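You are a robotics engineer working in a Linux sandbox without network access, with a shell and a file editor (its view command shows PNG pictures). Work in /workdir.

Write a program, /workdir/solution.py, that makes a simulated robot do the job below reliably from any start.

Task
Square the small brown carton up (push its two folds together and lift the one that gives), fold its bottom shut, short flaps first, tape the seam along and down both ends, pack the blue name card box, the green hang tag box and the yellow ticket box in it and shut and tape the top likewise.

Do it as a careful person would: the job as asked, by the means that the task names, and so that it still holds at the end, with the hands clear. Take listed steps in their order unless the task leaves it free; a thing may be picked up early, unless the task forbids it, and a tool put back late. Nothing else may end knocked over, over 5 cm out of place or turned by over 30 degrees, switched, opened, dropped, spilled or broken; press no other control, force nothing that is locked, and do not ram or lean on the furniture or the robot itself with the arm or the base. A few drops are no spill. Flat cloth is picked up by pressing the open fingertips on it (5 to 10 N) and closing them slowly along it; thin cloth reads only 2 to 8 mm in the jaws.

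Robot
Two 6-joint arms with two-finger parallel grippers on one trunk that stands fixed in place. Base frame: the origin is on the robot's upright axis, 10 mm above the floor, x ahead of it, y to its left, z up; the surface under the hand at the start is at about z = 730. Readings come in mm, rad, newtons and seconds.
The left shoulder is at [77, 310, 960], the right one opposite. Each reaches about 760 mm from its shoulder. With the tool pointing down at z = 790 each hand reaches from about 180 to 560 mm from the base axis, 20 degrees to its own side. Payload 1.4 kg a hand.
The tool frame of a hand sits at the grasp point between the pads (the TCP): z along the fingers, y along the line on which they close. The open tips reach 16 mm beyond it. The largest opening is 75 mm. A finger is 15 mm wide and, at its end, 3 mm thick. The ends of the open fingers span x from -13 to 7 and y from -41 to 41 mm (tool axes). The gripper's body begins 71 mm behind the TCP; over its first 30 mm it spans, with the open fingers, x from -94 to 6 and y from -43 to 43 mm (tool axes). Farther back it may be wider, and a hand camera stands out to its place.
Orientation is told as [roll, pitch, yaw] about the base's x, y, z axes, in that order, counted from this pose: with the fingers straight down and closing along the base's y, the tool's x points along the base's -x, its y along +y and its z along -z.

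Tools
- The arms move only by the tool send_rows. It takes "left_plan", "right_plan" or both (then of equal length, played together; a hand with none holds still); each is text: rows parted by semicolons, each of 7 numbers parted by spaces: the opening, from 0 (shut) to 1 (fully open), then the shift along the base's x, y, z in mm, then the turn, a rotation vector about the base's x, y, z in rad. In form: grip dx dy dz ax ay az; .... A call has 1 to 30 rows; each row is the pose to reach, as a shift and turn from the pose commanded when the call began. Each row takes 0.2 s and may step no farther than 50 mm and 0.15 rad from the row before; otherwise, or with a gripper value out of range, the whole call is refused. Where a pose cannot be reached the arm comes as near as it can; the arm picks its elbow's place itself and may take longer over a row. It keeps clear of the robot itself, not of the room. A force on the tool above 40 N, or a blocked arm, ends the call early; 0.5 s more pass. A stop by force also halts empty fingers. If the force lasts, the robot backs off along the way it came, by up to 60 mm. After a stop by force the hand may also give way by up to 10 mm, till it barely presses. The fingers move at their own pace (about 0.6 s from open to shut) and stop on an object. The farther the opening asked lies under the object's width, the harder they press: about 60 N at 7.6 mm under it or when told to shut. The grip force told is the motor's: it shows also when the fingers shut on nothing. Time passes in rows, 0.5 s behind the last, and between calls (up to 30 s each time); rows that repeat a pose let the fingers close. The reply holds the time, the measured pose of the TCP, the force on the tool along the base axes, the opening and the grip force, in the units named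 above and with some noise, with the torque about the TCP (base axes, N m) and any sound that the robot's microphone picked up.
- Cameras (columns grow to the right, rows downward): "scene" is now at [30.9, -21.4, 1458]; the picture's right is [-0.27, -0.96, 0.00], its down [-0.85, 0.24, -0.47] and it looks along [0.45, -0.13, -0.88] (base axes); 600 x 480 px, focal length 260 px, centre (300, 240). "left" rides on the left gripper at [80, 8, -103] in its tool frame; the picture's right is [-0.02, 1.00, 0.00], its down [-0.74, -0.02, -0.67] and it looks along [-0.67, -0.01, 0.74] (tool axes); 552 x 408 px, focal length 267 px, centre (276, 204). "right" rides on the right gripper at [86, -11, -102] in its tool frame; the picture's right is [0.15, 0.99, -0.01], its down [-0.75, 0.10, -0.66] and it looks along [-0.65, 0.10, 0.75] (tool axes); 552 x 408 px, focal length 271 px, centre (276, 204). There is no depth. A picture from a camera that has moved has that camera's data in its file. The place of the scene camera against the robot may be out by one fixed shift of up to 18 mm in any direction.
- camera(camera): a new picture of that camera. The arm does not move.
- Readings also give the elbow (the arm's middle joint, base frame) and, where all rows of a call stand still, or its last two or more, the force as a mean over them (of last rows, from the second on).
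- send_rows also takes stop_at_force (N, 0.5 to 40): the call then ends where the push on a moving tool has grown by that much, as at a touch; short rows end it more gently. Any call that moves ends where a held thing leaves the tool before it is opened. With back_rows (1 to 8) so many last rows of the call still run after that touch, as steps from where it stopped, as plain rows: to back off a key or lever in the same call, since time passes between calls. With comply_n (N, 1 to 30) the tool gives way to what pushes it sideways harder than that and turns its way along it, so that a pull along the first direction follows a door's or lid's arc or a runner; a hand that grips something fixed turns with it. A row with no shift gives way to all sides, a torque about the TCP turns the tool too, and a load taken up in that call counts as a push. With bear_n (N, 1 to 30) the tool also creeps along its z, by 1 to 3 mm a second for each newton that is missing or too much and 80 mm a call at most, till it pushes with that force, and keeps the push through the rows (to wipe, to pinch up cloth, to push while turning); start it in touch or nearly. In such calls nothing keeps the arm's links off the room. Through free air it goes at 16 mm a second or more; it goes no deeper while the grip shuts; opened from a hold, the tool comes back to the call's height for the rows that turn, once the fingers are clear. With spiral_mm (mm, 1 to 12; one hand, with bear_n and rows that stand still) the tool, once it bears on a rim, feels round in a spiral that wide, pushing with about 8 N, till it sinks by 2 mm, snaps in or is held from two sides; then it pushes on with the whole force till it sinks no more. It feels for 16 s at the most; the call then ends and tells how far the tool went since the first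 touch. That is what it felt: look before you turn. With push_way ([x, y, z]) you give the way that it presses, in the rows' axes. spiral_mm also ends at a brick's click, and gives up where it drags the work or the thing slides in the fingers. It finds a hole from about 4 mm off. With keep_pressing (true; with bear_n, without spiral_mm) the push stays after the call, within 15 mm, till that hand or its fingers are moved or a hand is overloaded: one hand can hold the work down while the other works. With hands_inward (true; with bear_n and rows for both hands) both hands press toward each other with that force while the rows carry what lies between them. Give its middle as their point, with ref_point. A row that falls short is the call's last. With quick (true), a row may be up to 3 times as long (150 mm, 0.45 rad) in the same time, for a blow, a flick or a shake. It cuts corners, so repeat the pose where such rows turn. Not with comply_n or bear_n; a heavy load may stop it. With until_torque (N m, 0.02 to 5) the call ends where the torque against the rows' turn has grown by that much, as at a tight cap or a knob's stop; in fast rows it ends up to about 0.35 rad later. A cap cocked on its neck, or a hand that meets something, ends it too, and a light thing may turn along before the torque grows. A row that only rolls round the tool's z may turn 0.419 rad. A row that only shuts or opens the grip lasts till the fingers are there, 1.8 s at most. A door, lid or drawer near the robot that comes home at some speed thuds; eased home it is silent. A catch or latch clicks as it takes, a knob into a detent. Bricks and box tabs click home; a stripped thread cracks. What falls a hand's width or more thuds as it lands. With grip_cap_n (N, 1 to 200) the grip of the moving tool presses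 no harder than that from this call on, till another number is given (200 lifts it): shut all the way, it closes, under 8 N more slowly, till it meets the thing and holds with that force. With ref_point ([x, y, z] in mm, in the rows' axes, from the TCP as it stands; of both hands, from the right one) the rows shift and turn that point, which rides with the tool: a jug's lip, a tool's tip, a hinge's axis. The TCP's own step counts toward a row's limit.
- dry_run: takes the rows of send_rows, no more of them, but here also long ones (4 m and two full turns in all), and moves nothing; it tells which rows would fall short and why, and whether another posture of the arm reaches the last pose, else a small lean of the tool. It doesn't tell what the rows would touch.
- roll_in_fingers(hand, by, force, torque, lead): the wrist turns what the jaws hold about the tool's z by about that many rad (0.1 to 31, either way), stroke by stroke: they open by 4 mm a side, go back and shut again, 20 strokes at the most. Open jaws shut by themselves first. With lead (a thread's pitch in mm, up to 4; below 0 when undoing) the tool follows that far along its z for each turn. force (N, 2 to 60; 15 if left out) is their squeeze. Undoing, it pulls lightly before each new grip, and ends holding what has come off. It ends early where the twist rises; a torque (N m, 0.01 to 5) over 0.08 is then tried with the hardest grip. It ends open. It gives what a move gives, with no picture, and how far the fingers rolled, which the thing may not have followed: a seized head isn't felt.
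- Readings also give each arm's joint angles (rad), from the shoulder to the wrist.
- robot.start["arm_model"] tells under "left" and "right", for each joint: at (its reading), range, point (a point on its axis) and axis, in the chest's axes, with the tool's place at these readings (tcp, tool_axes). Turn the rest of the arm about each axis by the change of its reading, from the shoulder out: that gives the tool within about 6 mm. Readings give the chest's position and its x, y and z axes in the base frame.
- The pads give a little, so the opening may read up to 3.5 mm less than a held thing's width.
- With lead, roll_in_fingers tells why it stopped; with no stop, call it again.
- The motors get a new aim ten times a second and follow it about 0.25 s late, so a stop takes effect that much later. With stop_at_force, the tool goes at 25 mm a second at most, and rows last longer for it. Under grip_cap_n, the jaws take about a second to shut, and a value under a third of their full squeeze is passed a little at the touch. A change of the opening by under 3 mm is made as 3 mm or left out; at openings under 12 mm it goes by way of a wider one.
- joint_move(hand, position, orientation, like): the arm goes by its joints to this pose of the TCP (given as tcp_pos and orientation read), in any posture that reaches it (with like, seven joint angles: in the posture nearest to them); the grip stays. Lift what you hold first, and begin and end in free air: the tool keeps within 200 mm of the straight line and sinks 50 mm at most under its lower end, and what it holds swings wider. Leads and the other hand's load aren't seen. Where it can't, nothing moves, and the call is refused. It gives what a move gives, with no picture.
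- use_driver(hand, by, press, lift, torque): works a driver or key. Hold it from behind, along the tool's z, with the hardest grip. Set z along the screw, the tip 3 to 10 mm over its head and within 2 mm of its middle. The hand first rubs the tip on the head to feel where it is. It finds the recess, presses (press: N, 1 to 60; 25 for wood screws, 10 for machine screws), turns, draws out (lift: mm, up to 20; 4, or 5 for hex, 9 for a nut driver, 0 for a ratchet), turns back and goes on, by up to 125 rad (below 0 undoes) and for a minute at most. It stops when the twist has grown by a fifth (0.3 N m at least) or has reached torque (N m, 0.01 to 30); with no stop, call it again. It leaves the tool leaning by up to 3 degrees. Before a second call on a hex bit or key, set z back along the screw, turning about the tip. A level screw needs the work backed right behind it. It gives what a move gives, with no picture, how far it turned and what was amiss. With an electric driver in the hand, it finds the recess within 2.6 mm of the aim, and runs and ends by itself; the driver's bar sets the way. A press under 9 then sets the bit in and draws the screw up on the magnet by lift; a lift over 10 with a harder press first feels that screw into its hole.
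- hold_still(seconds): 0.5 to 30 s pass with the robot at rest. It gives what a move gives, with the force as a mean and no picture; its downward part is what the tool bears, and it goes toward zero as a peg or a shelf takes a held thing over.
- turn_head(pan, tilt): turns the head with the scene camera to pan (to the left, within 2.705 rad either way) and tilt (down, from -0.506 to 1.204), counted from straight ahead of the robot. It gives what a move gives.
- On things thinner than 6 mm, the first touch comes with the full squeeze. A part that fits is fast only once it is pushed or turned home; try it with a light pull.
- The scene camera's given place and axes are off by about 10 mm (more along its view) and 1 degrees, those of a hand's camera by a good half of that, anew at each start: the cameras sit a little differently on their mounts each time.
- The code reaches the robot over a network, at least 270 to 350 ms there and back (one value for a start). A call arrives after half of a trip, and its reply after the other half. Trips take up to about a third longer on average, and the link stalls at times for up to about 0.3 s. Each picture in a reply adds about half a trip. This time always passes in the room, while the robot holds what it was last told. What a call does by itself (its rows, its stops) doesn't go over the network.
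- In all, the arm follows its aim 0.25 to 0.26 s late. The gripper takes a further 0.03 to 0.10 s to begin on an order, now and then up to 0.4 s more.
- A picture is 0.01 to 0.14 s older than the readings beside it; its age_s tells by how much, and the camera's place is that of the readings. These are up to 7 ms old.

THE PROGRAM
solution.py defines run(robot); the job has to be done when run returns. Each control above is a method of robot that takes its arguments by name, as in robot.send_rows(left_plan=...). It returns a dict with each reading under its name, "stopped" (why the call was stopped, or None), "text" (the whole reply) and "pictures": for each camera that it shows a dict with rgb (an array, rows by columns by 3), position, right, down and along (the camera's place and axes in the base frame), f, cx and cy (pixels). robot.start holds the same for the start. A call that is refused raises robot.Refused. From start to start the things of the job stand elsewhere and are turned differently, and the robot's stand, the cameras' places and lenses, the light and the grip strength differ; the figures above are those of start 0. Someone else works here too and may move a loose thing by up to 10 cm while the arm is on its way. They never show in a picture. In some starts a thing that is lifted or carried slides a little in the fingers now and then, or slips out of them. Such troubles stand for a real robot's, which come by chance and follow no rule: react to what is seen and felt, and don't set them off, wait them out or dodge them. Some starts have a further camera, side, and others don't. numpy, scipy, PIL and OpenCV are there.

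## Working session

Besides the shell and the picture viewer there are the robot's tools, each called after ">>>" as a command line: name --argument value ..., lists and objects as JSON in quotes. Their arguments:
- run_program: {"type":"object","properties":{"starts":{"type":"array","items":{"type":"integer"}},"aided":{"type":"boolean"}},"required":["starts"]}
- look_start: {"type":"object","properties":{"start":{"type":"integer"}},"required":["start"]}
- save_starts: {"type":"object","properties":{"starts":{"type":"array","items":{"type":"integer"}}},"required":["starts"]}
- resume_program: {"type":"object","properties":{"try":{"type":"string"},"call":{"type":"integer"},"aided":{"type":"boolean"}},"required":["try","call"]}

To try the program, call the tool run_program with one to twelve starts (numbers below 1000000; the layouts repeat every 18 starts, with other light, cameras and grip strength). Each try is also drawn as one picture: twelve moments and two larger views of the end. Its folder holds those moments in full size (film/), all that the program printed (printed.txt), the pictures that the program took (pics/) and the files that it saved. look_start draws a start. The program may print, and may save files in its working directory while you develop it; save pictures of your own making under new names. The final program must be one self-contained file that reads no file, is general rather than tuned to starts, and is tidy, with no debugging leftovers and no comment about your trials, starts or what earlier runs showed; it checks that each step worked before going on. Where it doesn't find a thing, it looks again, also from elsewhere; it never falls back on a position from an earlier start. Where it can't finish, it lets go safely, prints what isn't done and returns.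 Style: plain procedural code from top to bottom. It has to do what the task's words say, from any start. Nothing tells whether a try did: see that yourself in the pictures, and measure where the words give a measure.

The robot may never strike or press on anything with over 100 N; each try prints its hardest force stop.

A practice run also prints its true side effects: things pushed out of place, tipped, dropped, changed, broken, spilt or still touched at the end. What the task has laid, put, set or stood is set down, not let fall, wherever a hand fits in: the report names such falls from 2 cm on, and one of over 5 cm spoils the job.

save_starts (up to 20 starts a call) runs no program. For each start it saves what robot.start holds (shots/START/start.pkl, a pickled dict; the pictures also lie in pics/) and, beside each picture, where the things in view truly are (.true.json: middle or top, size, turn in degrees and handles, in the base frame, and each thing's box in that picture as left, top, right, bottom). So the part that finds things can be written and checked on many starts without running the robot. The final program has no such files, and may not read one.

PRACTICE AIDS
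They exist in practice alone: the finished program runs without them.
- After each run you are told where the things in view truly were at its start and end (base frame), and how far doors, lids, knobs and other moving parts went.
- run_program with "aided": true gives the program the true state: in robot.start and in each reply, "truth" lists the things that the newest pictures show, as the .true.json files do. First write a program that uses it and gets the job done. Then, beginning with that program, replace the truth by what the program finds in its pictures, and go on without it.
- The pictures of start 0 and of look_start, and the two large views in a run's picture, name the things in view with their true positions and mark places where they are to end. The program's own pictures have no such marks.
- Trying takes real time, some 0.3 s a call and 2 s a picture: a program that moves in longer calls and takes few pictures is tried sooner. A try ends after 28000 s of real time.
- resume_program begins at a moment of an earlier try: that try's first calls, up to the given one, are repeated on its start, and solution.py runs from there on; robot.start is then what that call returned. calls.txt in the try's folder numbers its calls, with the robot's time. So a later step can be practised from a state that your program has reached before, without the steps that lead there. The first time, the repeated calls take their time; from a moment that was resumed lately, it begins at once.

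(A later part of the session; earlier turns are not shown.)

View /workdir/dev/m1.png

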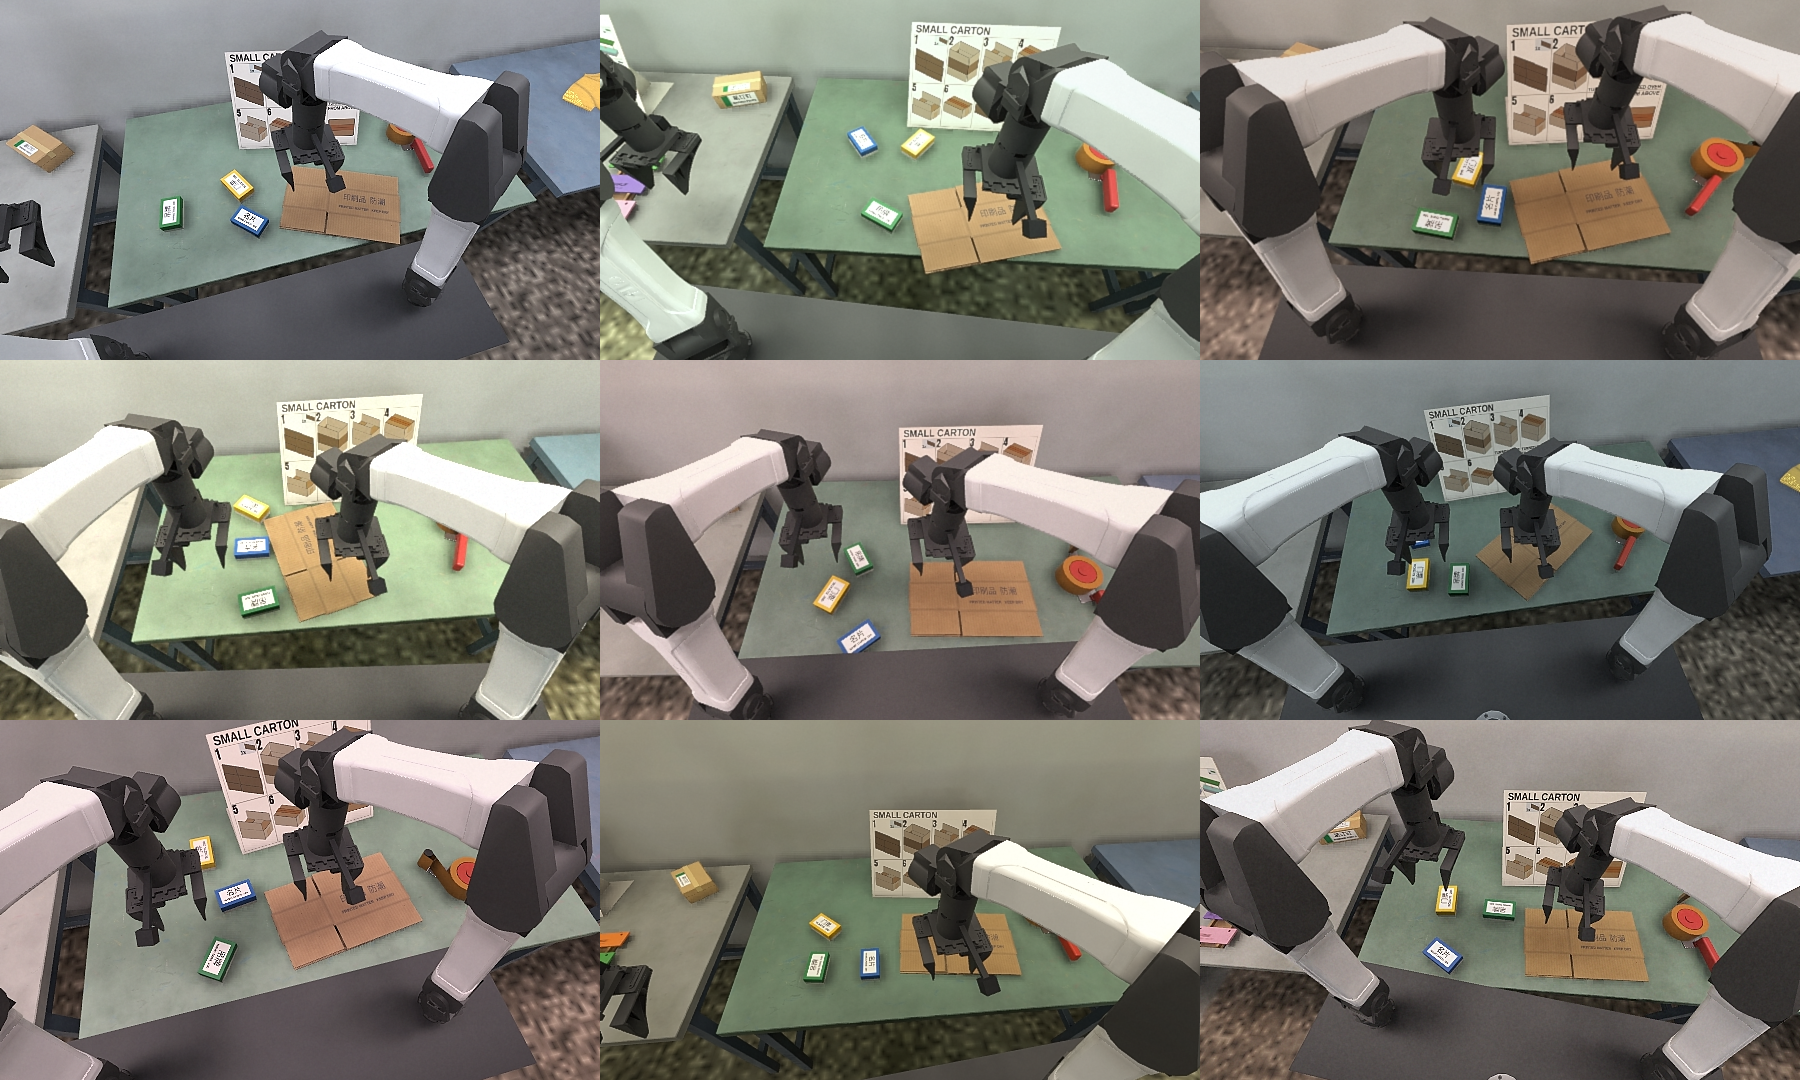

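View /workdir/dev/m2.png

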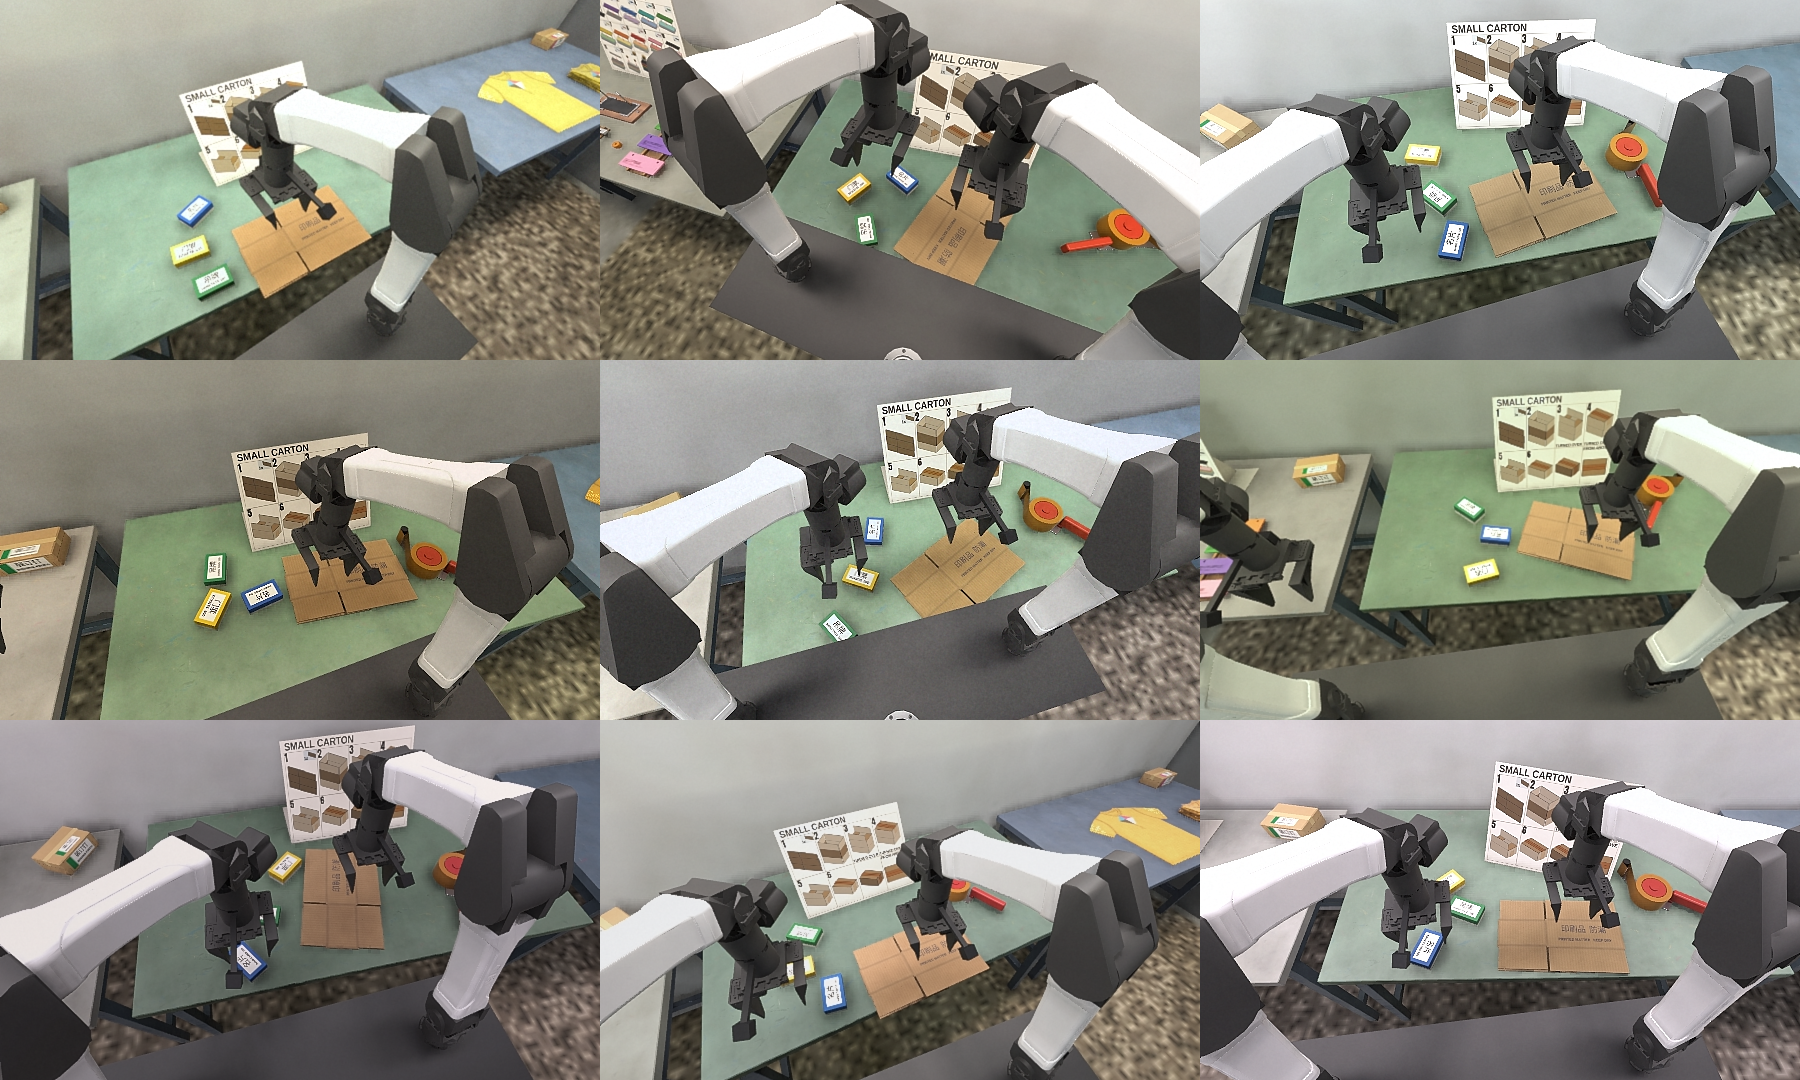

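```bash
cd /workdir; cat > dev/kin.py <<'E'
import numpy as np
from scipy.spatial.transform import Rotation as Rot
from scipy.optimize import least_squares
R0 = np.diag([-1.0, 1.0, -1.0])
def rv(v): return Rot.from_rotvec(v).as_matrix()
def logr(R): return Rot.from_matrix(R).as_rotvec()
def rpy2R(o): return Rot.from_euler('xyz', o).as_matrix() @ R0
def R2rpy(R): return Rot.from_matrix(R @ R0.T).as_euler('xyz')
def unit(v):
    v = np.asarray(v, float); return v / np.linalg.norm(v)
def frame(z, y):
    z = unit(z); y = np.asarray(y, float); y = unit(y - z * (y @ z))
    return np.column_stack([np.cross(y, z), y, z])
class Arm:
    def __init__(s, start, h):
        m = start['arm_model'][h]; k = [0, 1, 3, 4, 5, 6]
        C = np.array(start['chest axes']).T; c = np.array(start['chest position'])
        s.at = np.array(m['at'])[k]; s.rng = np.array(m['range'])[k]
        s.pt = np.array(m['point'])[k] @ C.T + c
        s.ax = np.array([unit(a) for a in np.array(m['axis'])[k] @ C.T])
        s.p = C @ np.array(m['tcp']) + c; s.R = C @ np.array(m['tool_axes']).T
        u, _, vt = np.linalg.svd(s.R); s.R = u @ vt
        s.K = [np.array([[0, -a[2], a[1]], [a[2], 0, -a[0]], [-a[1], a[0], 0]]) for a in s.ax]
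        s.K2 = [K @ K for K in s.K]
    def fk(s, q, full=False):
        R = np.eye(3); t = np.zeros(3); P = []; A = []
        for i in range(6):
            P.append(R @ s.pt[i] + t); A.append(R @ s.ax[i])
            d = q[i] - s.at[i]
            Ri = np.eye(3) + np.sin(d) * s.K[i] + (1 - np.cos(d)) * s.K2[i]
            t = t + R @ (s.pt[i] - Ri @ s.pt[i]); R = R @ Ri
        if full: return R @ s.p + t, R @ s.R, np.array(P), np.array(A)
        return R @ s.p + t, R @ s.R
    def jac(s, q):
        p, R, P, A = s.fk(q, True)
        return p, R, np.vstack([np.cross(A, p - P).T, A.T])
    def ik(s, p, R, q0=None, it=60):
        q = np.array(s.at if q0 is None else q0, float); W = np.array([1, 1, 1, 200, 200, 200.])
        for _ in range(it):
            pp, RR, J = s.jac(q)
            e = np.r_[p - pp, logr(R @ RR.T)] * W
            if np.abs(e).max() < 0.05: break
            J = J * W[:, None]
            dq = J.T @ np.linalg.solve(J @ J.T + 25 * np.eye(6), e)
            dq *= min(1, 0.4 / np.abs(dq).max())
            q = np.clip(q + dq, s.rng[:, 0], s.rng[:, 1])
        return q, np.linalg.norm(e)
    def margin(s, q): return np.minimum(q - s.rng[:, 0], s.rng[:, 1] - q).min()
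E
python3 - <<'E'
import sys,pickle; sys.path.insert(0,'dev')
from kin import *
np.set_printoptions(precision=2,suppress=True,linewidth=150)
s=pickle.load(open('shots/0/start.pkl','rb'))
for h in('left','right'):
    a=Arm(s,h)
    for q in ([0,0,np.pi/2,0,np.pi/2,0],[0,0,np.pi/2,np.pi/2,np.pi/2,0]):
        p,R,P,A=a.fk(np.array(q),True); print(h,q,p);print(R);print(np.c_[P,A])
    for i in range(1,4):
        s2=pickle.load(open(f'shots/{i}/start.pkl','rb'))
        q=np.array(s2[h+'_joint angles'])[[0,1,3,4,5,6]]
        p,R=a.fk(q); print(p-s2[h+'_tcp_pos'],R2rpy(R)-s2[h+'_orientation'])
E
```

```text
left [0, 0, 1.5707963267948966, 0, 1.5707963267948966, 0] [ 565.52  299.8  1240.02]
[[-0.  0.  1.]
 [-0.  1. -0.]
 [-1. -0. -0.]]
[[  60.25  300.07  919.1     0.      0.     -1.  ]
 [  80.22  300.    960.      0.      1.      0.  ]
 [  80.26  300.02 1223.97    0.      1.      0.  ]
 [ 325.22  299.93 1283.96    0.      1.      0.  ]
 [ 399.18  299.9  1323.54    0.     -0.      1.  ]
 [ 434.52  299.89 1284.05   -1.      0.      0.  ]]
left [0, 0, 1.5707963267948966, 1.5707963267948966, 1.5707963267948966, 0] [ 281.28  299.94 1043.66]
[[-1.  0. -0.]
 [ 0.  1. -0.]
 [ 0. -0. -1.]]
[[  60.25  300.07  919.1     0.      0.     -1.  ]
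 [  80.22  300.    960.      0.      1.      0.  ]
 [  80.26  300.02 1223.97    0.      1.      0.  ]
 [ 325.22  299.93 1283.96    0.      1.      0.  ]
 [ 364.8   299.92 1210.      1.     -0.     -0.  ]
 [ 325.3   299.95 1174.66    0.      0.      1.  ]]
[ 0.18 -0.11 -0.52] [-0.  0. -0.]
[ 0.06  0.   -0.02] [ 0. -0. -0.]
[ 0.37 -0.36 -0.09] [ 0. -0. -0.]
right [0, 0, 1.5707963267948966, 0, 1.5707963267948966, 0] [ 565.19 -300.19 1240.07]
[[ 0.  0.  1.]
 [-0.  1. -0.]
 [-1. -0.  0.]]
[[  59.95 -299.93  919.1     0.      0.      1.  ]
 [  79.91 -299.89  960.      0.      1.      0.  ]
 [  79.9  -299.89 1224.03    0.      1.      0.  ]
 [ 324.9  -300.05 1284.02    0.      1.      0.  ]
 [ 398.86 -300.1  1323.49   -0.      0.     -1.  ]
 [ 434.21 -300.08 1284.1     1.     -0.      0.  ]]
right [0, 0, 1.5707963267948966, 1.5707963267948966, 1.5707963267948966, 0] [ 280.95 -300.06 1043.74]
[[-1.  0.  0.]
 [ 0.  1. -0.]
 [-0. -0. -1.]]
[[  59.95 -299.93  919.1     0.      0.      1.  ]
 [  79.91 -299.89  960.      0.      1.      0.  ]
 [  79.9  -299.89 1224.03    0.      1.      0.  ]
 [ 324.9  -300.05 1284.02    0.      1.      0.  ]
 [ 364.37 -300.09 1210.06   -1.      0.      0.  ]
 [ 324.98 -300.03 1174.71    0.     -0.     -1.  ]]
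[0.28 0.04 0.1 ] [-0. -0. -0.]
[0.3  0.23 0.52] [ 0. -0. -0.]
[0.24 0.04 0.36] [ 0. -0. -0.]
```

```bash
cd /workdir; cat > dev/mot0.py <<'E'
import pickle
np.set_printoptions(precision=2,suppress=True,linewidth=170)
class S: pass
HANDS=('left','right')
def init(robot):
    S.r=robot; S.last=robot.start; S.log=[]
    S.cmd={h:pose(h) for h in HANDS}; S.g={h:min(1,S.last[h+'_width']/75) for h in HANDS}
    S.arm={h:Arm(robot.start,h) for h in HANDS}
def pose(h): return np.array(S.last[h+'_tcp_pos']),rpy2R(S.last[h+'_orientation'])
def joints(h): return np.array(S.last[h+'_joint angles'])[[0,1,3,4,5,6]]
def move(step=40,turn=0.13,hold=0,**kw):
    tg={h:kw.pop(h) for h in HANDS if h in kw}
    n=1
    for h,t in tg.items():
        p0,R0_=S.cmd[h]
        n=max(n,int(np.ceil(np.linalg.norm(t[0]-p0)/step)),int(np.ceil(np.linalg.norm(logr(t[1]@R0_.T))/turn)))
    rows={h:[(S.cmd[h][0]+(np.array(t[0])-S.cmd[h][0])*min(1,i/n),rv(logr(t[1]@S.cmd[h][1].T)*min(1,i/n))@S.cmd[h][1],t[2] if len(t)>2 else S.g[h]) for i in range(1,n+1+hold)] for h,t in tg.items()}
    for k in range(0,n+hold,30):
        a={h+'_plan':';'.join('%.3f %.2f %.2f %.2f %.4f %.4f %.4f'%(g,*(p-S.cmd[h][0]),*logr(R@S.cmd[h][1].T)) for p,R,g in rr[k:k+30]) for h,rr in rows.items()}
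        S.last=S.r.send_rows(**a,**kw)
        for h,rr in rows.items():
            p,R,g=rr[k:k+30][-1]; S.cmd[h]=(p,R); S.g[h]=g
        if S.last['stopped']:
            print('STOP',S.last['text'])
            for h in rows: S.cmd[h]=pose(h)
            break
    for h in tg:
        p,R=pose(h); print(h,'at',p,'err',p-S.cmd[h][0],np.degrees(logr(R@S.cmd[h][1].T)),'F',S.last[h+'_force'],'q',joints(h))
    return S.last
def pic(c):
    r=S.r.camera(camera=c); S.last=r; S.log.append(r); return r['pictures'][c]
E
cat > dev/e1.py <<'E'
def run(robot):
    init(robot)
    print(robot.start.keys()); print([m for m in dir(robot) if not m.startswith('_')])
    r=move(left=([250,520,1050],rv([0,0,0.7])@R0),right=([250,-520,1050],rv([0,0,-0.7])@R0))
    print(r['text']); print(r.keys(), r['pictures'].keys())
    pic('scene')
    print(S.last['text'])
    r=robot.turn_head(pan=-0.8,tilt=1.0); print(r['text']); pic('scene')
    for t in S.last['truth']['things'] if isinstance(S.last['truth'],dict) else S.last['truth']: print(t)
    pic('right')
    # leaflet
    move(right=([430,-200,900],rv([0,-0.7,0])@R0)); pic('right')
    move(right=([480,-200,1000],rv([0,-0.9,0])@R0)); pic('right')
    move(right=([520,-300,960],rv([0,-0.9,0])@R0)); pic('right')
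    move(right=([520,-100,960],rv([0,-0.9,0])@R0)); pic('right')
    move(right=([250,-100,1000],R0)); pic('scene')
    for t in S.last['truth']['things'] if isinstance(S.last['truth'],dict) else S.last['truth']:
        if 'tape' in t['name']: print(t); g=np.array(t['centre'])
    for d,R in (([0,0,140],R0),([60,0,100],R0),([-60,0,100],R0),([50,30,70],rv([0,0,-1.3])@R0),([-30,40,70],rv([0,0,-1.3])@R0),([100,30,70],rv([0,0,-2.0])@R0),([50,-20,70],rv([0,0,1.0])@R0)):
        move(right=(g+d,R)); pic('right')
    pickle.dump(S.log,open('log.pkl','wb'))
E
cat dev/kin.py dev/mot0.py dev/e1.py > solution.py
```

```text
(no output)
```

>>> run_program --starts '[2]' --aided true

```text
start 2: the program crashed; ended at 18 s after 15 calls; force stops 0; side effects: none; picture: runs/003_start2/film.png
truly, at the start (base frame, mm): small brown carton middle [357.0, -120.0, 735.0], turned -75.0 degrees; blue name card box middle [359.0, 54.0, 750.0], turned -6.0 degrees; small brown carton inside top [319.0, -131.0, 807.0], turned -75.0 degrees; green hang tag box middle [301.0, 190.0, 750.0], turned 82.0 degrees; yellow ticket box middle [467.0, 122.0, 750.0], turned 165.0 degrees; small brown carton left wall middle [347.0, -82.0, 742.0], turned to 2.0 degrees (shut 90.0, open 0.0); small brown carton front bottom flap middle [279.0, -142.0, 735.0], turned to 0.0 degrees (shut 90.0, open 0.0); small brown carton back wall middle [394.0, -255.0, 744.0], turned to 178.0 degrees (shut 90.0, open 0.0); small brown carton front top flap middle [436.0, -99.0, 735.0], turned to 0.0 degrees (shut 90.0, open 0.0); small brown carton left bottom flap middle [272.0, -102.0, 742.0], turned to 0.0 degrees (shut 90.0, open 0.0); small brown carton left top flap middle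 [421.0, -61.0, 742.0], turned to 0.0 degrees (shut 90.0, open 0.0); small brown carton back bottom flap middle [316.0, -277.0, 744.0], turned to 0.0 degrees (shut 90.0, open 0.0); small brown carton back top flap middle [473.0, -234.0, 744.0], turned to 0.0 degrees (shut 90.0, open 0.0); leaflet middle [680.0, -180.0, 866.0], turned -84.0 degrees
truly, at the end (base frame, mm): small brown carton middle [357.0, -120.0, 735.0], turned -75.0 degrees; blue name card box middle [359.0, 54.0, 750.0], turned -6.0 degrees; small brown carton inside top [319.0, -131.0, 807.0], turned -75.0 degrees; green hang tag box middle [301.0, 190.0, 750.0], turned 82.0 degrees; yellow ticket box middle [467.0, 122.0, 750.0], turned 165.0 degrees; small brown carton left bottom flap middle [272.0, -102.0, 742.0], turned to 0.0 degrees (shut 90.0, open 0.0); small brown carton left wall middle [347.0, -82.0, 742.0], turned to 2.0 degrees (shut 90.0, open 0.0); small brown carton front bottom flap middle [279.0, -142.0, 735.0], turned to 0.0 degrees (shut 90.0, open 0.0); small brown carton left top flap middle [421.0, -61.0, 742.0], turned to 0.0 degrees (shut 90.0, open 0.0); small brown carton front top flap middle [436.0, -99.0, 735.0], turned to 0.0 degrees (shut 90.0, open 0.0); small brown carton back bottom flap middle [316.0, -277.0, 744.0], turned to 0.0 degrees (shut 90.0, open 0.0); small brown carton back wall middle [394.0, -255.0, 744.0], turned to 178.0 degrees (shut 90.0, open 0.0); small brown carton back top flap middle [473.0, -234.0, 744.0], turned to 0.0 degrees (shut 90.0, open 0.0)
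truly, parts that move: small brown carton left wall turns from 90 (shut) to 0 (open) degrees: 2 at the start, 2 to 2 on the way, 2 at the end; small brown carton front bottom flap turns from 90 (shut) to 0 (open) degrees: 0 at the start, 0 to 0 on the way, 0 at the end; small brown carton back wall turns from 90 (shut) to 0 (open) degrees: 178 at the start, 178 to 178 on the way, 178 at the end; small brown carton front top flap turns from 90 (shut) to 0 (open) degrees: 0 at the start, 0 to 0 on the way, 0 at the end; small brown carton left bottom flap turns from 90 (shut) to 0 (open) degrees: 0 at the start, 0 to 0 on the way, 0 at the end; small brown carton left top flap turns from 90 (shut) to 0 (open) degrees: 0 at the start, 0 to 0 on the way, 0 at the end; small brown carton back bottom flap turns from 90 (shut) to 0 (open) degrees: 0 at the start, 0 to 0 on the way, 0 at the end; small brown carton back top flap turns from 90 (shut) to 0 (open) degrees: 0 at the start, 0 to 0 on the way, 0 at the end
0], 'size': [208.0, 128.0], 'yaw': -75.0}
{'name': 'green hang tag box', 'centre': [301.0, 190.0, 750.0], 'size': [102.0, 60.0, 34.0], 'yaw': 82.0, 'tilt': 0, 'foot_top_z': [734.0, 767.0]}
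{'name': 'yellow ticket box', 'centre': [467.0, 122.0, 750.0], 'size': [102.0, 60.0, 34.0], 'yaw': 165.0, 'tilt': 0, 'foot_top_z': [734.0, 767.0]}
{'name': 'small brown carton back bottom flap', 'centre': [316.0, -277.0, 744.0], 'handles': [[299.0, -318.0, 744.0]], 'moves': 'turns', 'axis': [0.26, -0.96, 0.0], 'pivot': [350.0, -267.0, 744.0], 'now': 0.0, 'shut_open': [90.0, 0.0]}
{'name': 'red tape gun', 'centre': [486.0, -526.0, 763.0], 'size': [307.0, 125.0, 58.0], 'yaw': -41.0, 'tilt': 0, 'foot_top_z': [734.0, 792.0], 'handles': [[404.0, -477.0, 763.0]]}
{'name': 'small brown carton back wall', 'centre': [394.0, -255.0, 744.0], 'moves': 'turns', 'axis': [-0.96, -0.26, 0.0], 'pivot': [423.0, -361.0, 742.0], 'now': 178.0, 'shut_open': [90.0, 0.0]}
{'name': 'small brown carton back top flap', 'centre': [473.0, -234.0, 744.0], 'handles': [[499.0, -227.0, 744.0]], 'moves': 'turns', 'axis': [-0.26, 0.96, 0.0], 'pivot': [438.0, -243.0, 744.0], 'now': 0.0, 'shut_open': [90.0, 0.0]}
{'name': 'small brown carton front bottom flap', 'centre': [279.0, -142.0, 735.0], 'handles': [[243.0, -115.0, 735.0]], 'moves': 'turns', 'axis': [-0.26, 0.96, 0.0], 'pivot': [313.0, -133.0, 735.0], 'now': 0.0, 'shut_open': [90.0, 0.0]}
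right at [ 443.5 -137.8  880.2] err [ 13.5  62.2 -19.8] [-4.04  0.73  5.3 ] F [-0.5, -0.9, 0.5] q [0.49 0.26 2.04 0.21 1.87 0.28]
right at [ 498.1 -133.1  971.1] err [ 18.1  66.9 -28.9] [-5.19  0.76  4.83] F [1.5, 0.6, 0.5] q [0.47 0.22 1.82 0.27 1.92 0.19]
right at [ 539.2 -236.5  950.2] err [19.2 63.5 -9.8] [-5.25 -0.95  3.95] F [-0.6, 0.5, 1.2] q [ 0.18  0.25  1.91  0.08  1.72 -0.  ]
right at [538.7 -37.  945.3] err [ 18.7  63.  -14.7] [-5.1  -0.74  4.99] F [-2.9, -3.1, -1.2] q [0.62 0.55 1.47 0.3  2.04 0.29]
right at [274.2 -36.3 978.4] err [ 24.2  63.7 -21.6] [-0.08 -0.47  7.39] F [0.7, -0.2, 0.6] q [0.81 0.39 1.36 1.38 1.58 0.68]
Traceback (most recent call last):
  File "solution.py", line 99, in run
    move(right=(g+d,R)); pic('right')
                ^
UnboundLocalError: cannot access local variable 'g' where it is not associated with a value
```

```bash
cd /workdir/runs/003_start2; ls . pics film; grep -v "^{'name" printed.txt | cut -c1-700 | head -60; cat calls.txt | cut -c1-200
```

```text
.:
calls.txt
film
film.png
pics
printed.txt
solution.py

film:
00_0s.png
01_3s.png
02_3s.png
03_5s.png
04_5s.png
05_11s.png
06_11s.png
07_18s.png
08_18s.png
09_18s.png
10_18s.png
11_18s.png

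pics:
000_left.json
000_left.png
000_right.json
000_right.png
000_scene.json
000_scene.png
002_scene.json
002_scene.png
004_scene.json
004_scene.png
005_right.json
005_right.png
007_right.json
007_right.png
010_right.json
010_right.png
012_right.json
012_right.png
014_right.json
014_right.png
017_scene.json
017_scene.png
dict_keys(['stopped', 'text', 'time_s', 'left_tcp_pos', 'left_orientation', 'left_force', 'left_moment', 'left_width', 'left_grasp_force', 'left_joint angles', 'left_elbow', 'right_tcp_pos', 'right_orientation', 'right_force', 'right_moment', 'right_width', 'right_grasp_force', 'right_joint angles', 'right_elbow', 'chest position', 'chest axes', 'head pan, tilt', 'truth', 'pictures', 'arm_model'])
['Refused', 'start']
left at [ 259.5  464.9 1032. ] err [  9.5 -55.1 -18. ] [ 0.67 -0.21 -5.21] F [-1.3, -2.6, -1.6] q [-0.68  0.13  1.48  1.52  1.58 -0.07]
right at [ 271.2 -455.7 1031.3] err [ 21.2  64.3 -18.7] [-0.64 -0.38  6.7 ] F [-2.0, 2.2, -0.4] q [-0.62  0.14  1.47  1.52  1.57 -0.04]
time_s: 2.9
left_tcp_pos: [259.5, 464.9, 1032.0]
left_orientation: [0.007, -0.01, 0.609]
left_force: [-1.3, -2.6, -1.6]
left_moment: [0.06, -0.04, 0.02]
left_width: 75.0
left_grasp_force: 0.0
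left_joint angles: [-0.675, 0.126, 0.0, 1.482, 1.524, 1.576, -0.068]
left_elbow: [101.0, 332.9, 1222.0]
left hand out of reach, approached as far as the arm can: row 10 (row 10: joint 4 at its end (1 is at the shoulder); short by 20.0 mm and 0.035 rad)
right_tcp_pos: [271.2, -455.7, 1031.3]
right_orientation: [-0.005, -0.012, -0.583]
right_force: [-2.0, 2.2, -0.4]
right_moment: [-0.02, -0.01, -0.04]
right_width: 75.0
right_grasp_force: 0.0
right_joint angles: [-0.625, 0.136, 0.0, 1.473, 1.518, 1.574, -0.042]
right_elbow: [105.1, -332.9, 1222.1]
right hand out of reach, approached as far as the arm can: row 10 (row 10: joint 4 at its end (1 is at the shoulder); short by 33.0 mm and 0.052 rad)
left joints allow a turn about the tool's z of: [2.094, -2.269]
right joints allow a turn about the tool's z of: [2.269, -2.094]
chest position: [0.0, 0.0, 959.9]
chest axes: [[1.0, 0.0, 0.0], [0.0, 1.0, 0.0], [0.0, 0.0, 1.0]]
head pan, tilt: [0.056, 1.096]
dict_keys(['stopped', 'text', 'time_s', 'left_tcp_pos', 'left_orientation', 'left_force', 'left_moment', 'left_width', 'left_grasp_force', 'left_joint angles', 'left_elbow', 'left hand out of reach, approached as far as the arm can', 'right_tcp_pos', 'right_orientation', 'right_force', 'right_moment', 'right_width', 'right_grasp_force', 'right_joint angles', 'right_elbow', 'right hand out of reach, approached as far as the arm can', "left joints allow a turn about the tool's z of", "right joints allow a turn about the tool's z of", 'chest position', 'chest axes', 'head pan, tilt', 'truth', 'pictures']) dict_keys([])
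taken
time_s: 5.2
left_tcp_pos: [259.7, 465.1, 1031.9]
left_orientation: [0.007, -0.01, 0.609]
left_force: [-1.1, -2.2, -1.5]
left_moment: [0.03, 0.0, 0.01]
left_width: 75.0
left_grasp_force: 0.2
left_joint angles: [-0.675, 0.126, 0.0, 1.482, 1.522, 1.578, -0.066]
left_elbow: [101.0, 332.9, 1222.0]
right_tcp_pos: [271.2, -455.7, 1031.3]
right_orientation: [-0.005, -0.012, -0.583]
right_force: [-1.1, 1.0, -1.6]
right_moment: [-0.08, 0.02, 0.02]
right_width: 75.0
right_grasp_force: 0.0
right_joint angles: [-0.625, 0.136, 0.0, 1.473, 1.518, 1.574, -0.042]
right_elbow: [105.1, -332.9, 1222.1]
chest position: [0.0, 0.0, 959.9]
chest axes: [[1.0, 0.0, 0.0], [0.0, 1.0, 0.0], [0.0, 0.0, 1.0]]
head pan, tilt: [-0.799, 1.002]
right at [ 443.5 -137.8  880.2] err [ 13.5  62.2 -19.8] [-4.04  0.73  5.3 ] F [-0.5, -0.9, 0.5] q [0.49 0.26 2.04 0.21 1.87 0.28]
right at [ 498.1 -133.1  971.1] err [ 18.1  66.9 -28.9] [-5.19  0.76  4.83] F [1.5, 0.6, 0.5] q [0.47 0.22 1.82 0.27 1.92 0.19]
right at [ 539.2 -236.5  950.2] err [19.2 63.5 -9.8] [-5.25 -0.95  3.95] F [-0.6, 0.5, 1.2] q [ 0.18  0.25  1.91  0.08  1.72 -0.  ]
right at [538.7 -37.  945.3] err [ 18.7  63.  -14.7] [-5.1  -0.74  4.99] F [-2.9, -3.1, -1.2] q [0.62 0.55 1.47 0.3  2.04 0.29]
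right at [274.2 -36.3 978.4] err [ 24.2  63.7 -21.6] [-0.08 -0.47  7.39] F [0.7, -0.2, 0.6] q [0.81 0.39 1.36 1.38 1.58 0.68]
Traceback (most recent call last):
1 2.9 s send_rows
2 3.1 s camera
3 5.2 s turn_head
4 5.5 s camera
5 5.9 s camera
6 8.8 s send_rows
7 9.1 s camera
8 10.8 s send_rows
9 11.1 s camera
10 12.7 s send_rows
11 13.0 s camera
12 14.9 s send_rows
13 15.2 s camera
14 17.5 s send_rows
15 17.9 s camera
```

View /workdir/runs/003_start2/film.png

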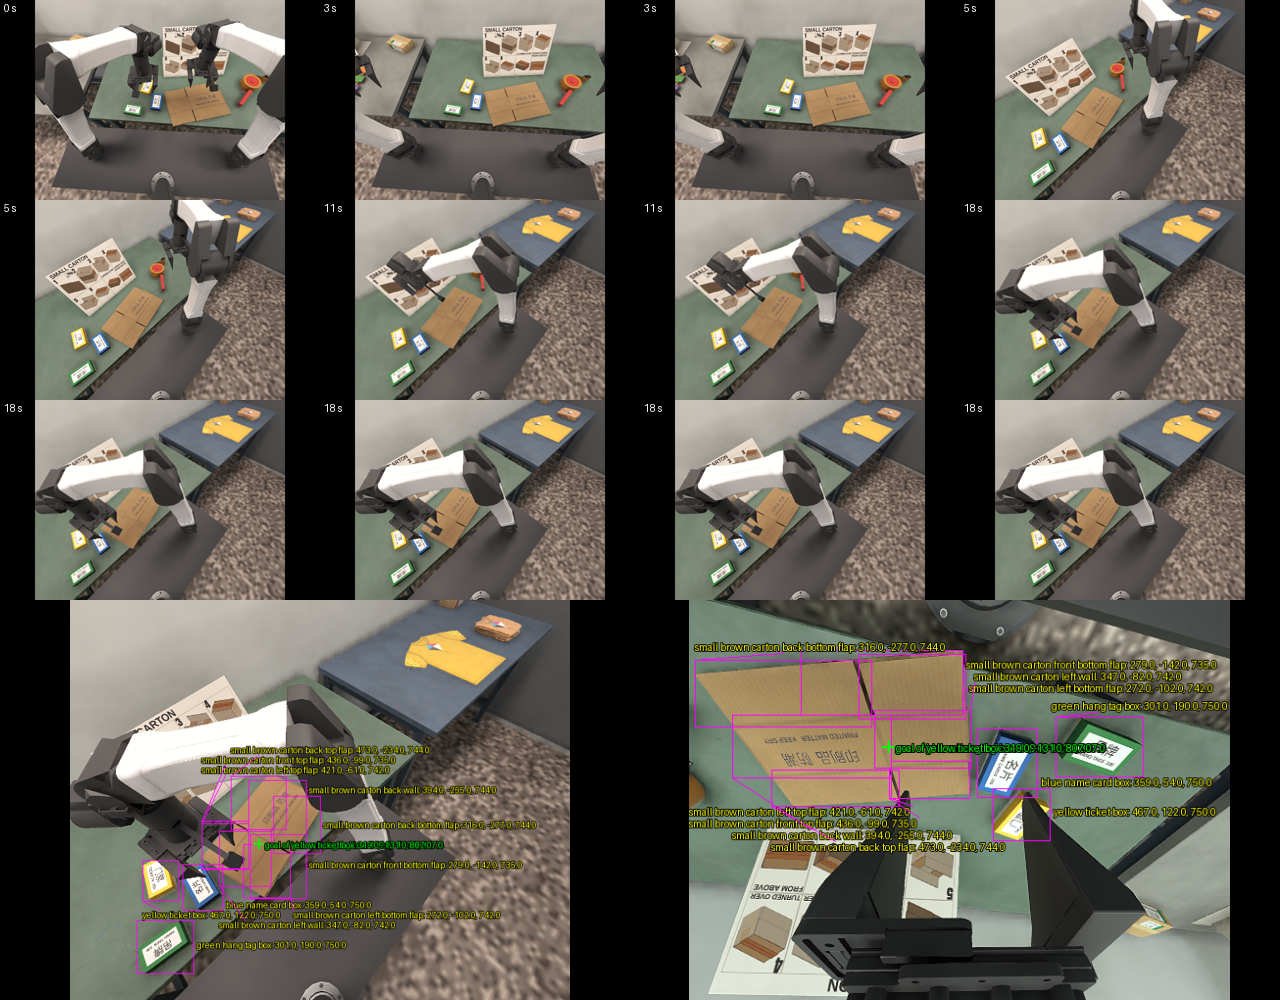

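```bash
cd /workdir; python3 -c "
from PIL import Image
ims=[Image.open(f'runs/003_start2/pics/{n}_right.png').rotate(180) for n in ('007','010','012','014')]
M=Image.new('RGB',(552*2,408*2))
for k,i in enumerate(ims): M.paste(i,(k%2*552,k//2*408))
M.resize((1656,1224),Image.LANCZOS).save('dev/m1.png')
Image.open('runs/003_start2/pics/002_scene.png').crop((260,40,600,330)).resize((1360,1160),Image.LANCZOS).save('dev/m2.png')
"
```

```text
(no output)
```

View /workdir/dev/m1.png

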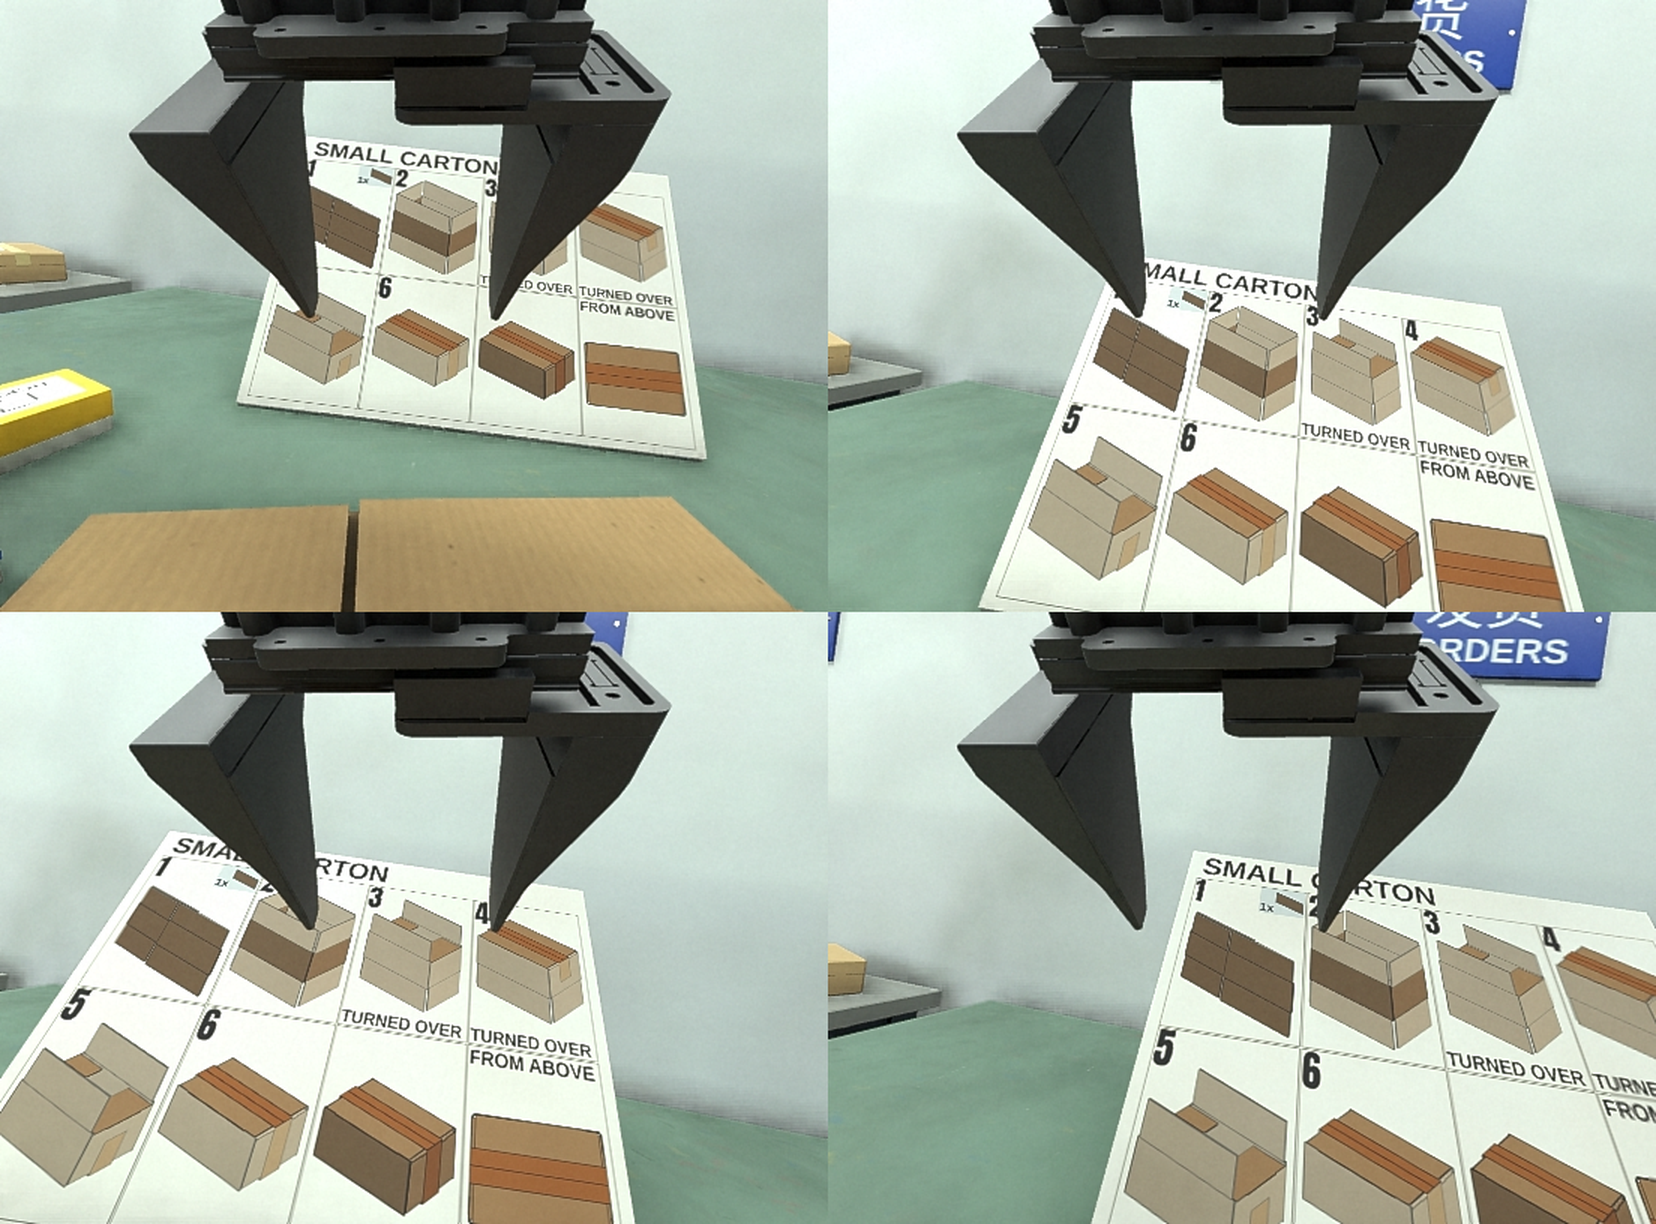

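View /workdir/dev/m2.png

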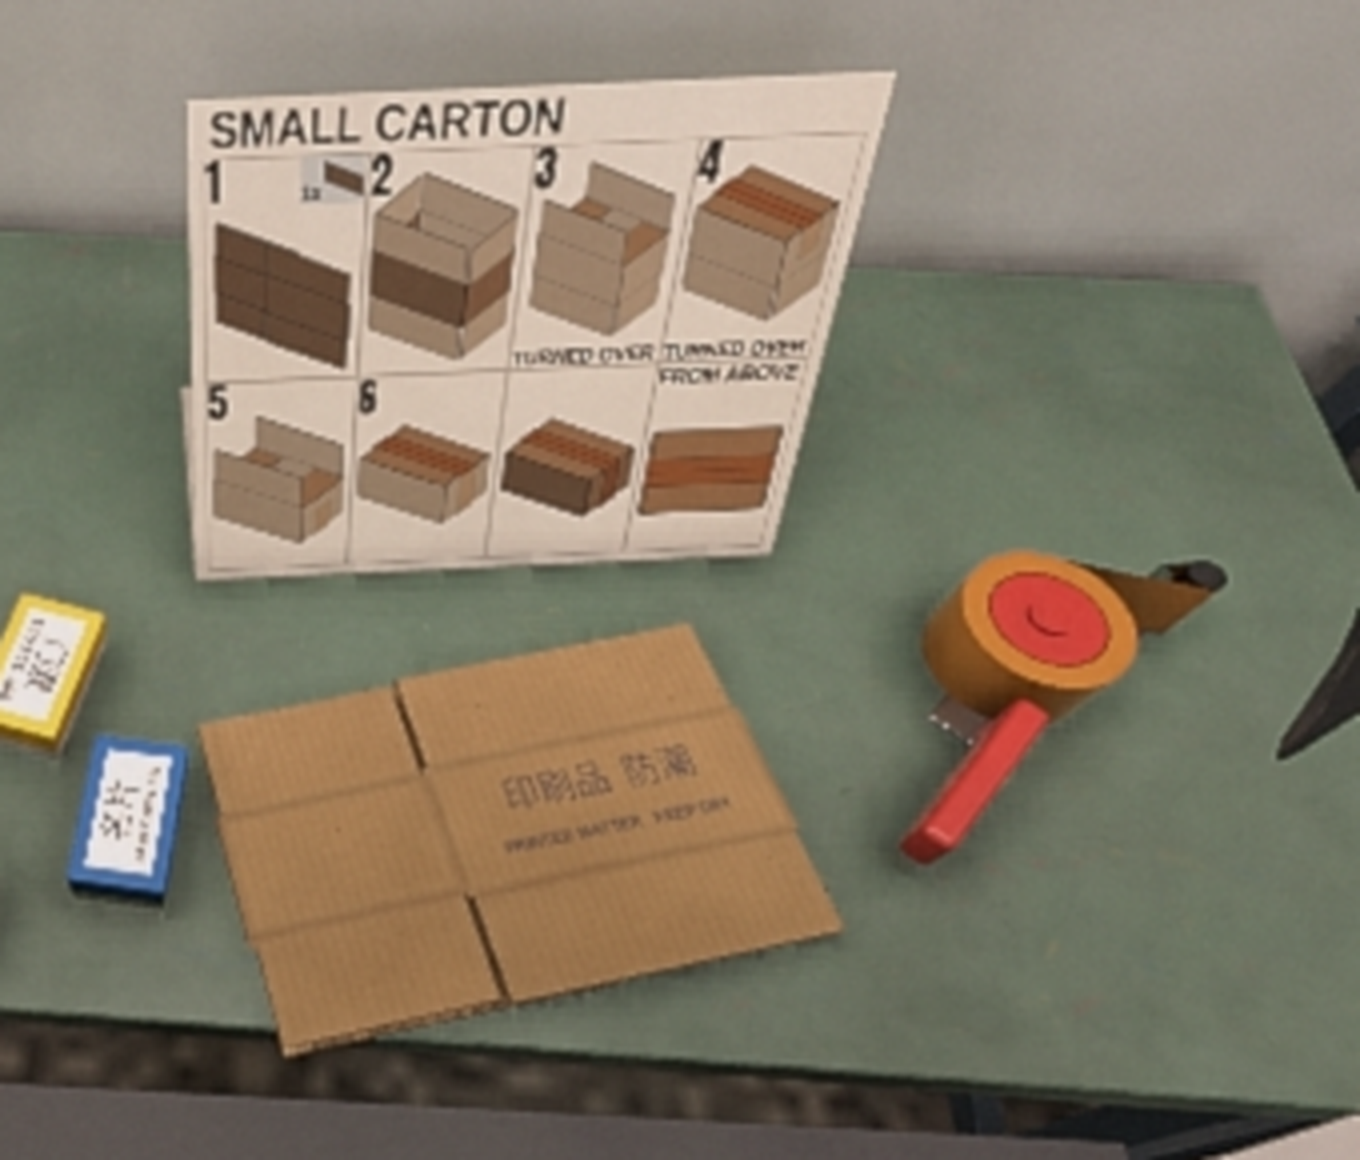

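```bash
cd /workdir; cat >> dev/mot0.py <<'E'
def play(rows,**kw):
    n=max(len(r) for r in rows.values())
    rows={h:r+[r[-1]]*(n-len(r)) for h,r in rows.items()}
    for k in range(0,n,30):
        a={h+'_plan':';'.join('%.3f %.2f %.2f %.2f %.4f %.4f %.4f'%(g,*(p-S.cmd[h][0]),*logr(R@S.cmd[h][1].T)) for p,R,g in rr[k:k+30]) for h,rr in rows.items()}
        S.last=S.r.send_rows(**a,**kw)
        for h,rr in rows.items():
            p,R,g=rr[k:k+30][-1]; S.cmd[h]=(p,R); S.g[h]=g
        if S.last['stopped'] or 'reach' in S.last['text']:
            print('STOP',S.last['stopped'],[l for l in S.last['text'].split('\n') if 'reach' in l])
            for h in rows: S.cmd[h]=pose(h)
            break
    for h in rows:
        p,R=pose(h); print(h,'at',p,'err',p-S.cmd[h][0],np.degrees(logr(R@S.cmd[h][1].T)),'F',S.last[h+'_force'],'q',joints(h))
    return S.last
def jrows(h,q1,g=None):
    a=S.arm[h]; q0,_=a.ik(*S.cmd[h],joints(h)); n=1
    while True:
        P=[a.fk(q0+(q1-q0)*i/n) for i in range(n+1)]
        if all(np.linalg.norm(P[i][0]-P[i+1][0])<42 and np.linalg.norm(logr(P[i][1]@P[i+1][1].T))<0.135 for i in range(n)): break
        n+=1
    return [(p,R,S.g[h] if g is None else g) for p,R in P[1:]]
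def campose(h):
    c=S.r.start['pictures'][h]; p=np.array(S.r.start[h+'_tcp_pos']); R=rpy2R(S.r.start[h+'_orientation'])
    return R.T@(np.array(c['position'])-p), R.T@np.column_stack([c['right'],c['down'],c['along']])
def lookq(h,eye,target,zmin,v=-0.35):
    a=S.arm[h]; cp,cR=campose(h); eye=np.array(eye,float); target=np.array(target,float)
    def res(q):
        p,R=a.fk(q); c=p+R@cp; d=unit((R@cR).T@(target-c))
        return np.r_[(c-eye)/10,(d-unit([0,v,1]))*30,max(0,zmin-p[2]),max(0,zmin+20-c[2]),q[5]*0.5,(q[4]-1.57)*0.3]
    r=least_squares(res,np.clip(a.at,a.rng[:,0]+0.11,a.rng[:,1]-0.11),bounds=(a.rng[:,0]+0.1,a.rng[:,1]-0.1)); print('look cost',r.cost)
    return r.x
def truth(name):
    T=S.last.get('truth'); T=T['things'] if isinstance(T,dict) else T
    for t in T or []:
        if t['name']==name: return t
E
cat > dev/e1.py <<'E'
def run(robot):
    init(robot)
    g=np.array([486,-526,763.])
    for d,t in (([-30,0,260],[0,0,0]),([-20,60,190],[-10,40,0]),([60,-60,190],[90,-70,0]),([-130,150,130],[0,30,0]),([-150,-90,120],[50,-50,0]),([-20,190,130],[0,30,0]),([-60,-190,120],[70,-70,0]),([110,100,160],[70,-30,0])):
        play({'right':jrows('right',lookq('right',g+d,g+t,840))}); pic('right')
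        play({'right':jrows('right',lookq('right',g+[-60,0,300],g,840))})
    # look at the other gripper
    move(right=([400,-150,900],R0),left=([330,250,950],R0))
    for eye in ([420,150,960],[300,100,930],[520,80,950]):
        play({'left':jrows('left',lookq('left',eye,[400,-150,980],800))}); pic('left')
    move(right=([400,-150,900],rv([0,0,1.57])@R0,0))
    play({'left':jrows('left',lookq('left',[400,150,960],[400,-150,980],800))}); pic('left'); pic('right')
    pickle.dump(S.log,open('log.pkl','wb'))
E
cat dev/kin.py dev/mot0.py dev/e1.py > solution.py
```

```text
(no output)
```

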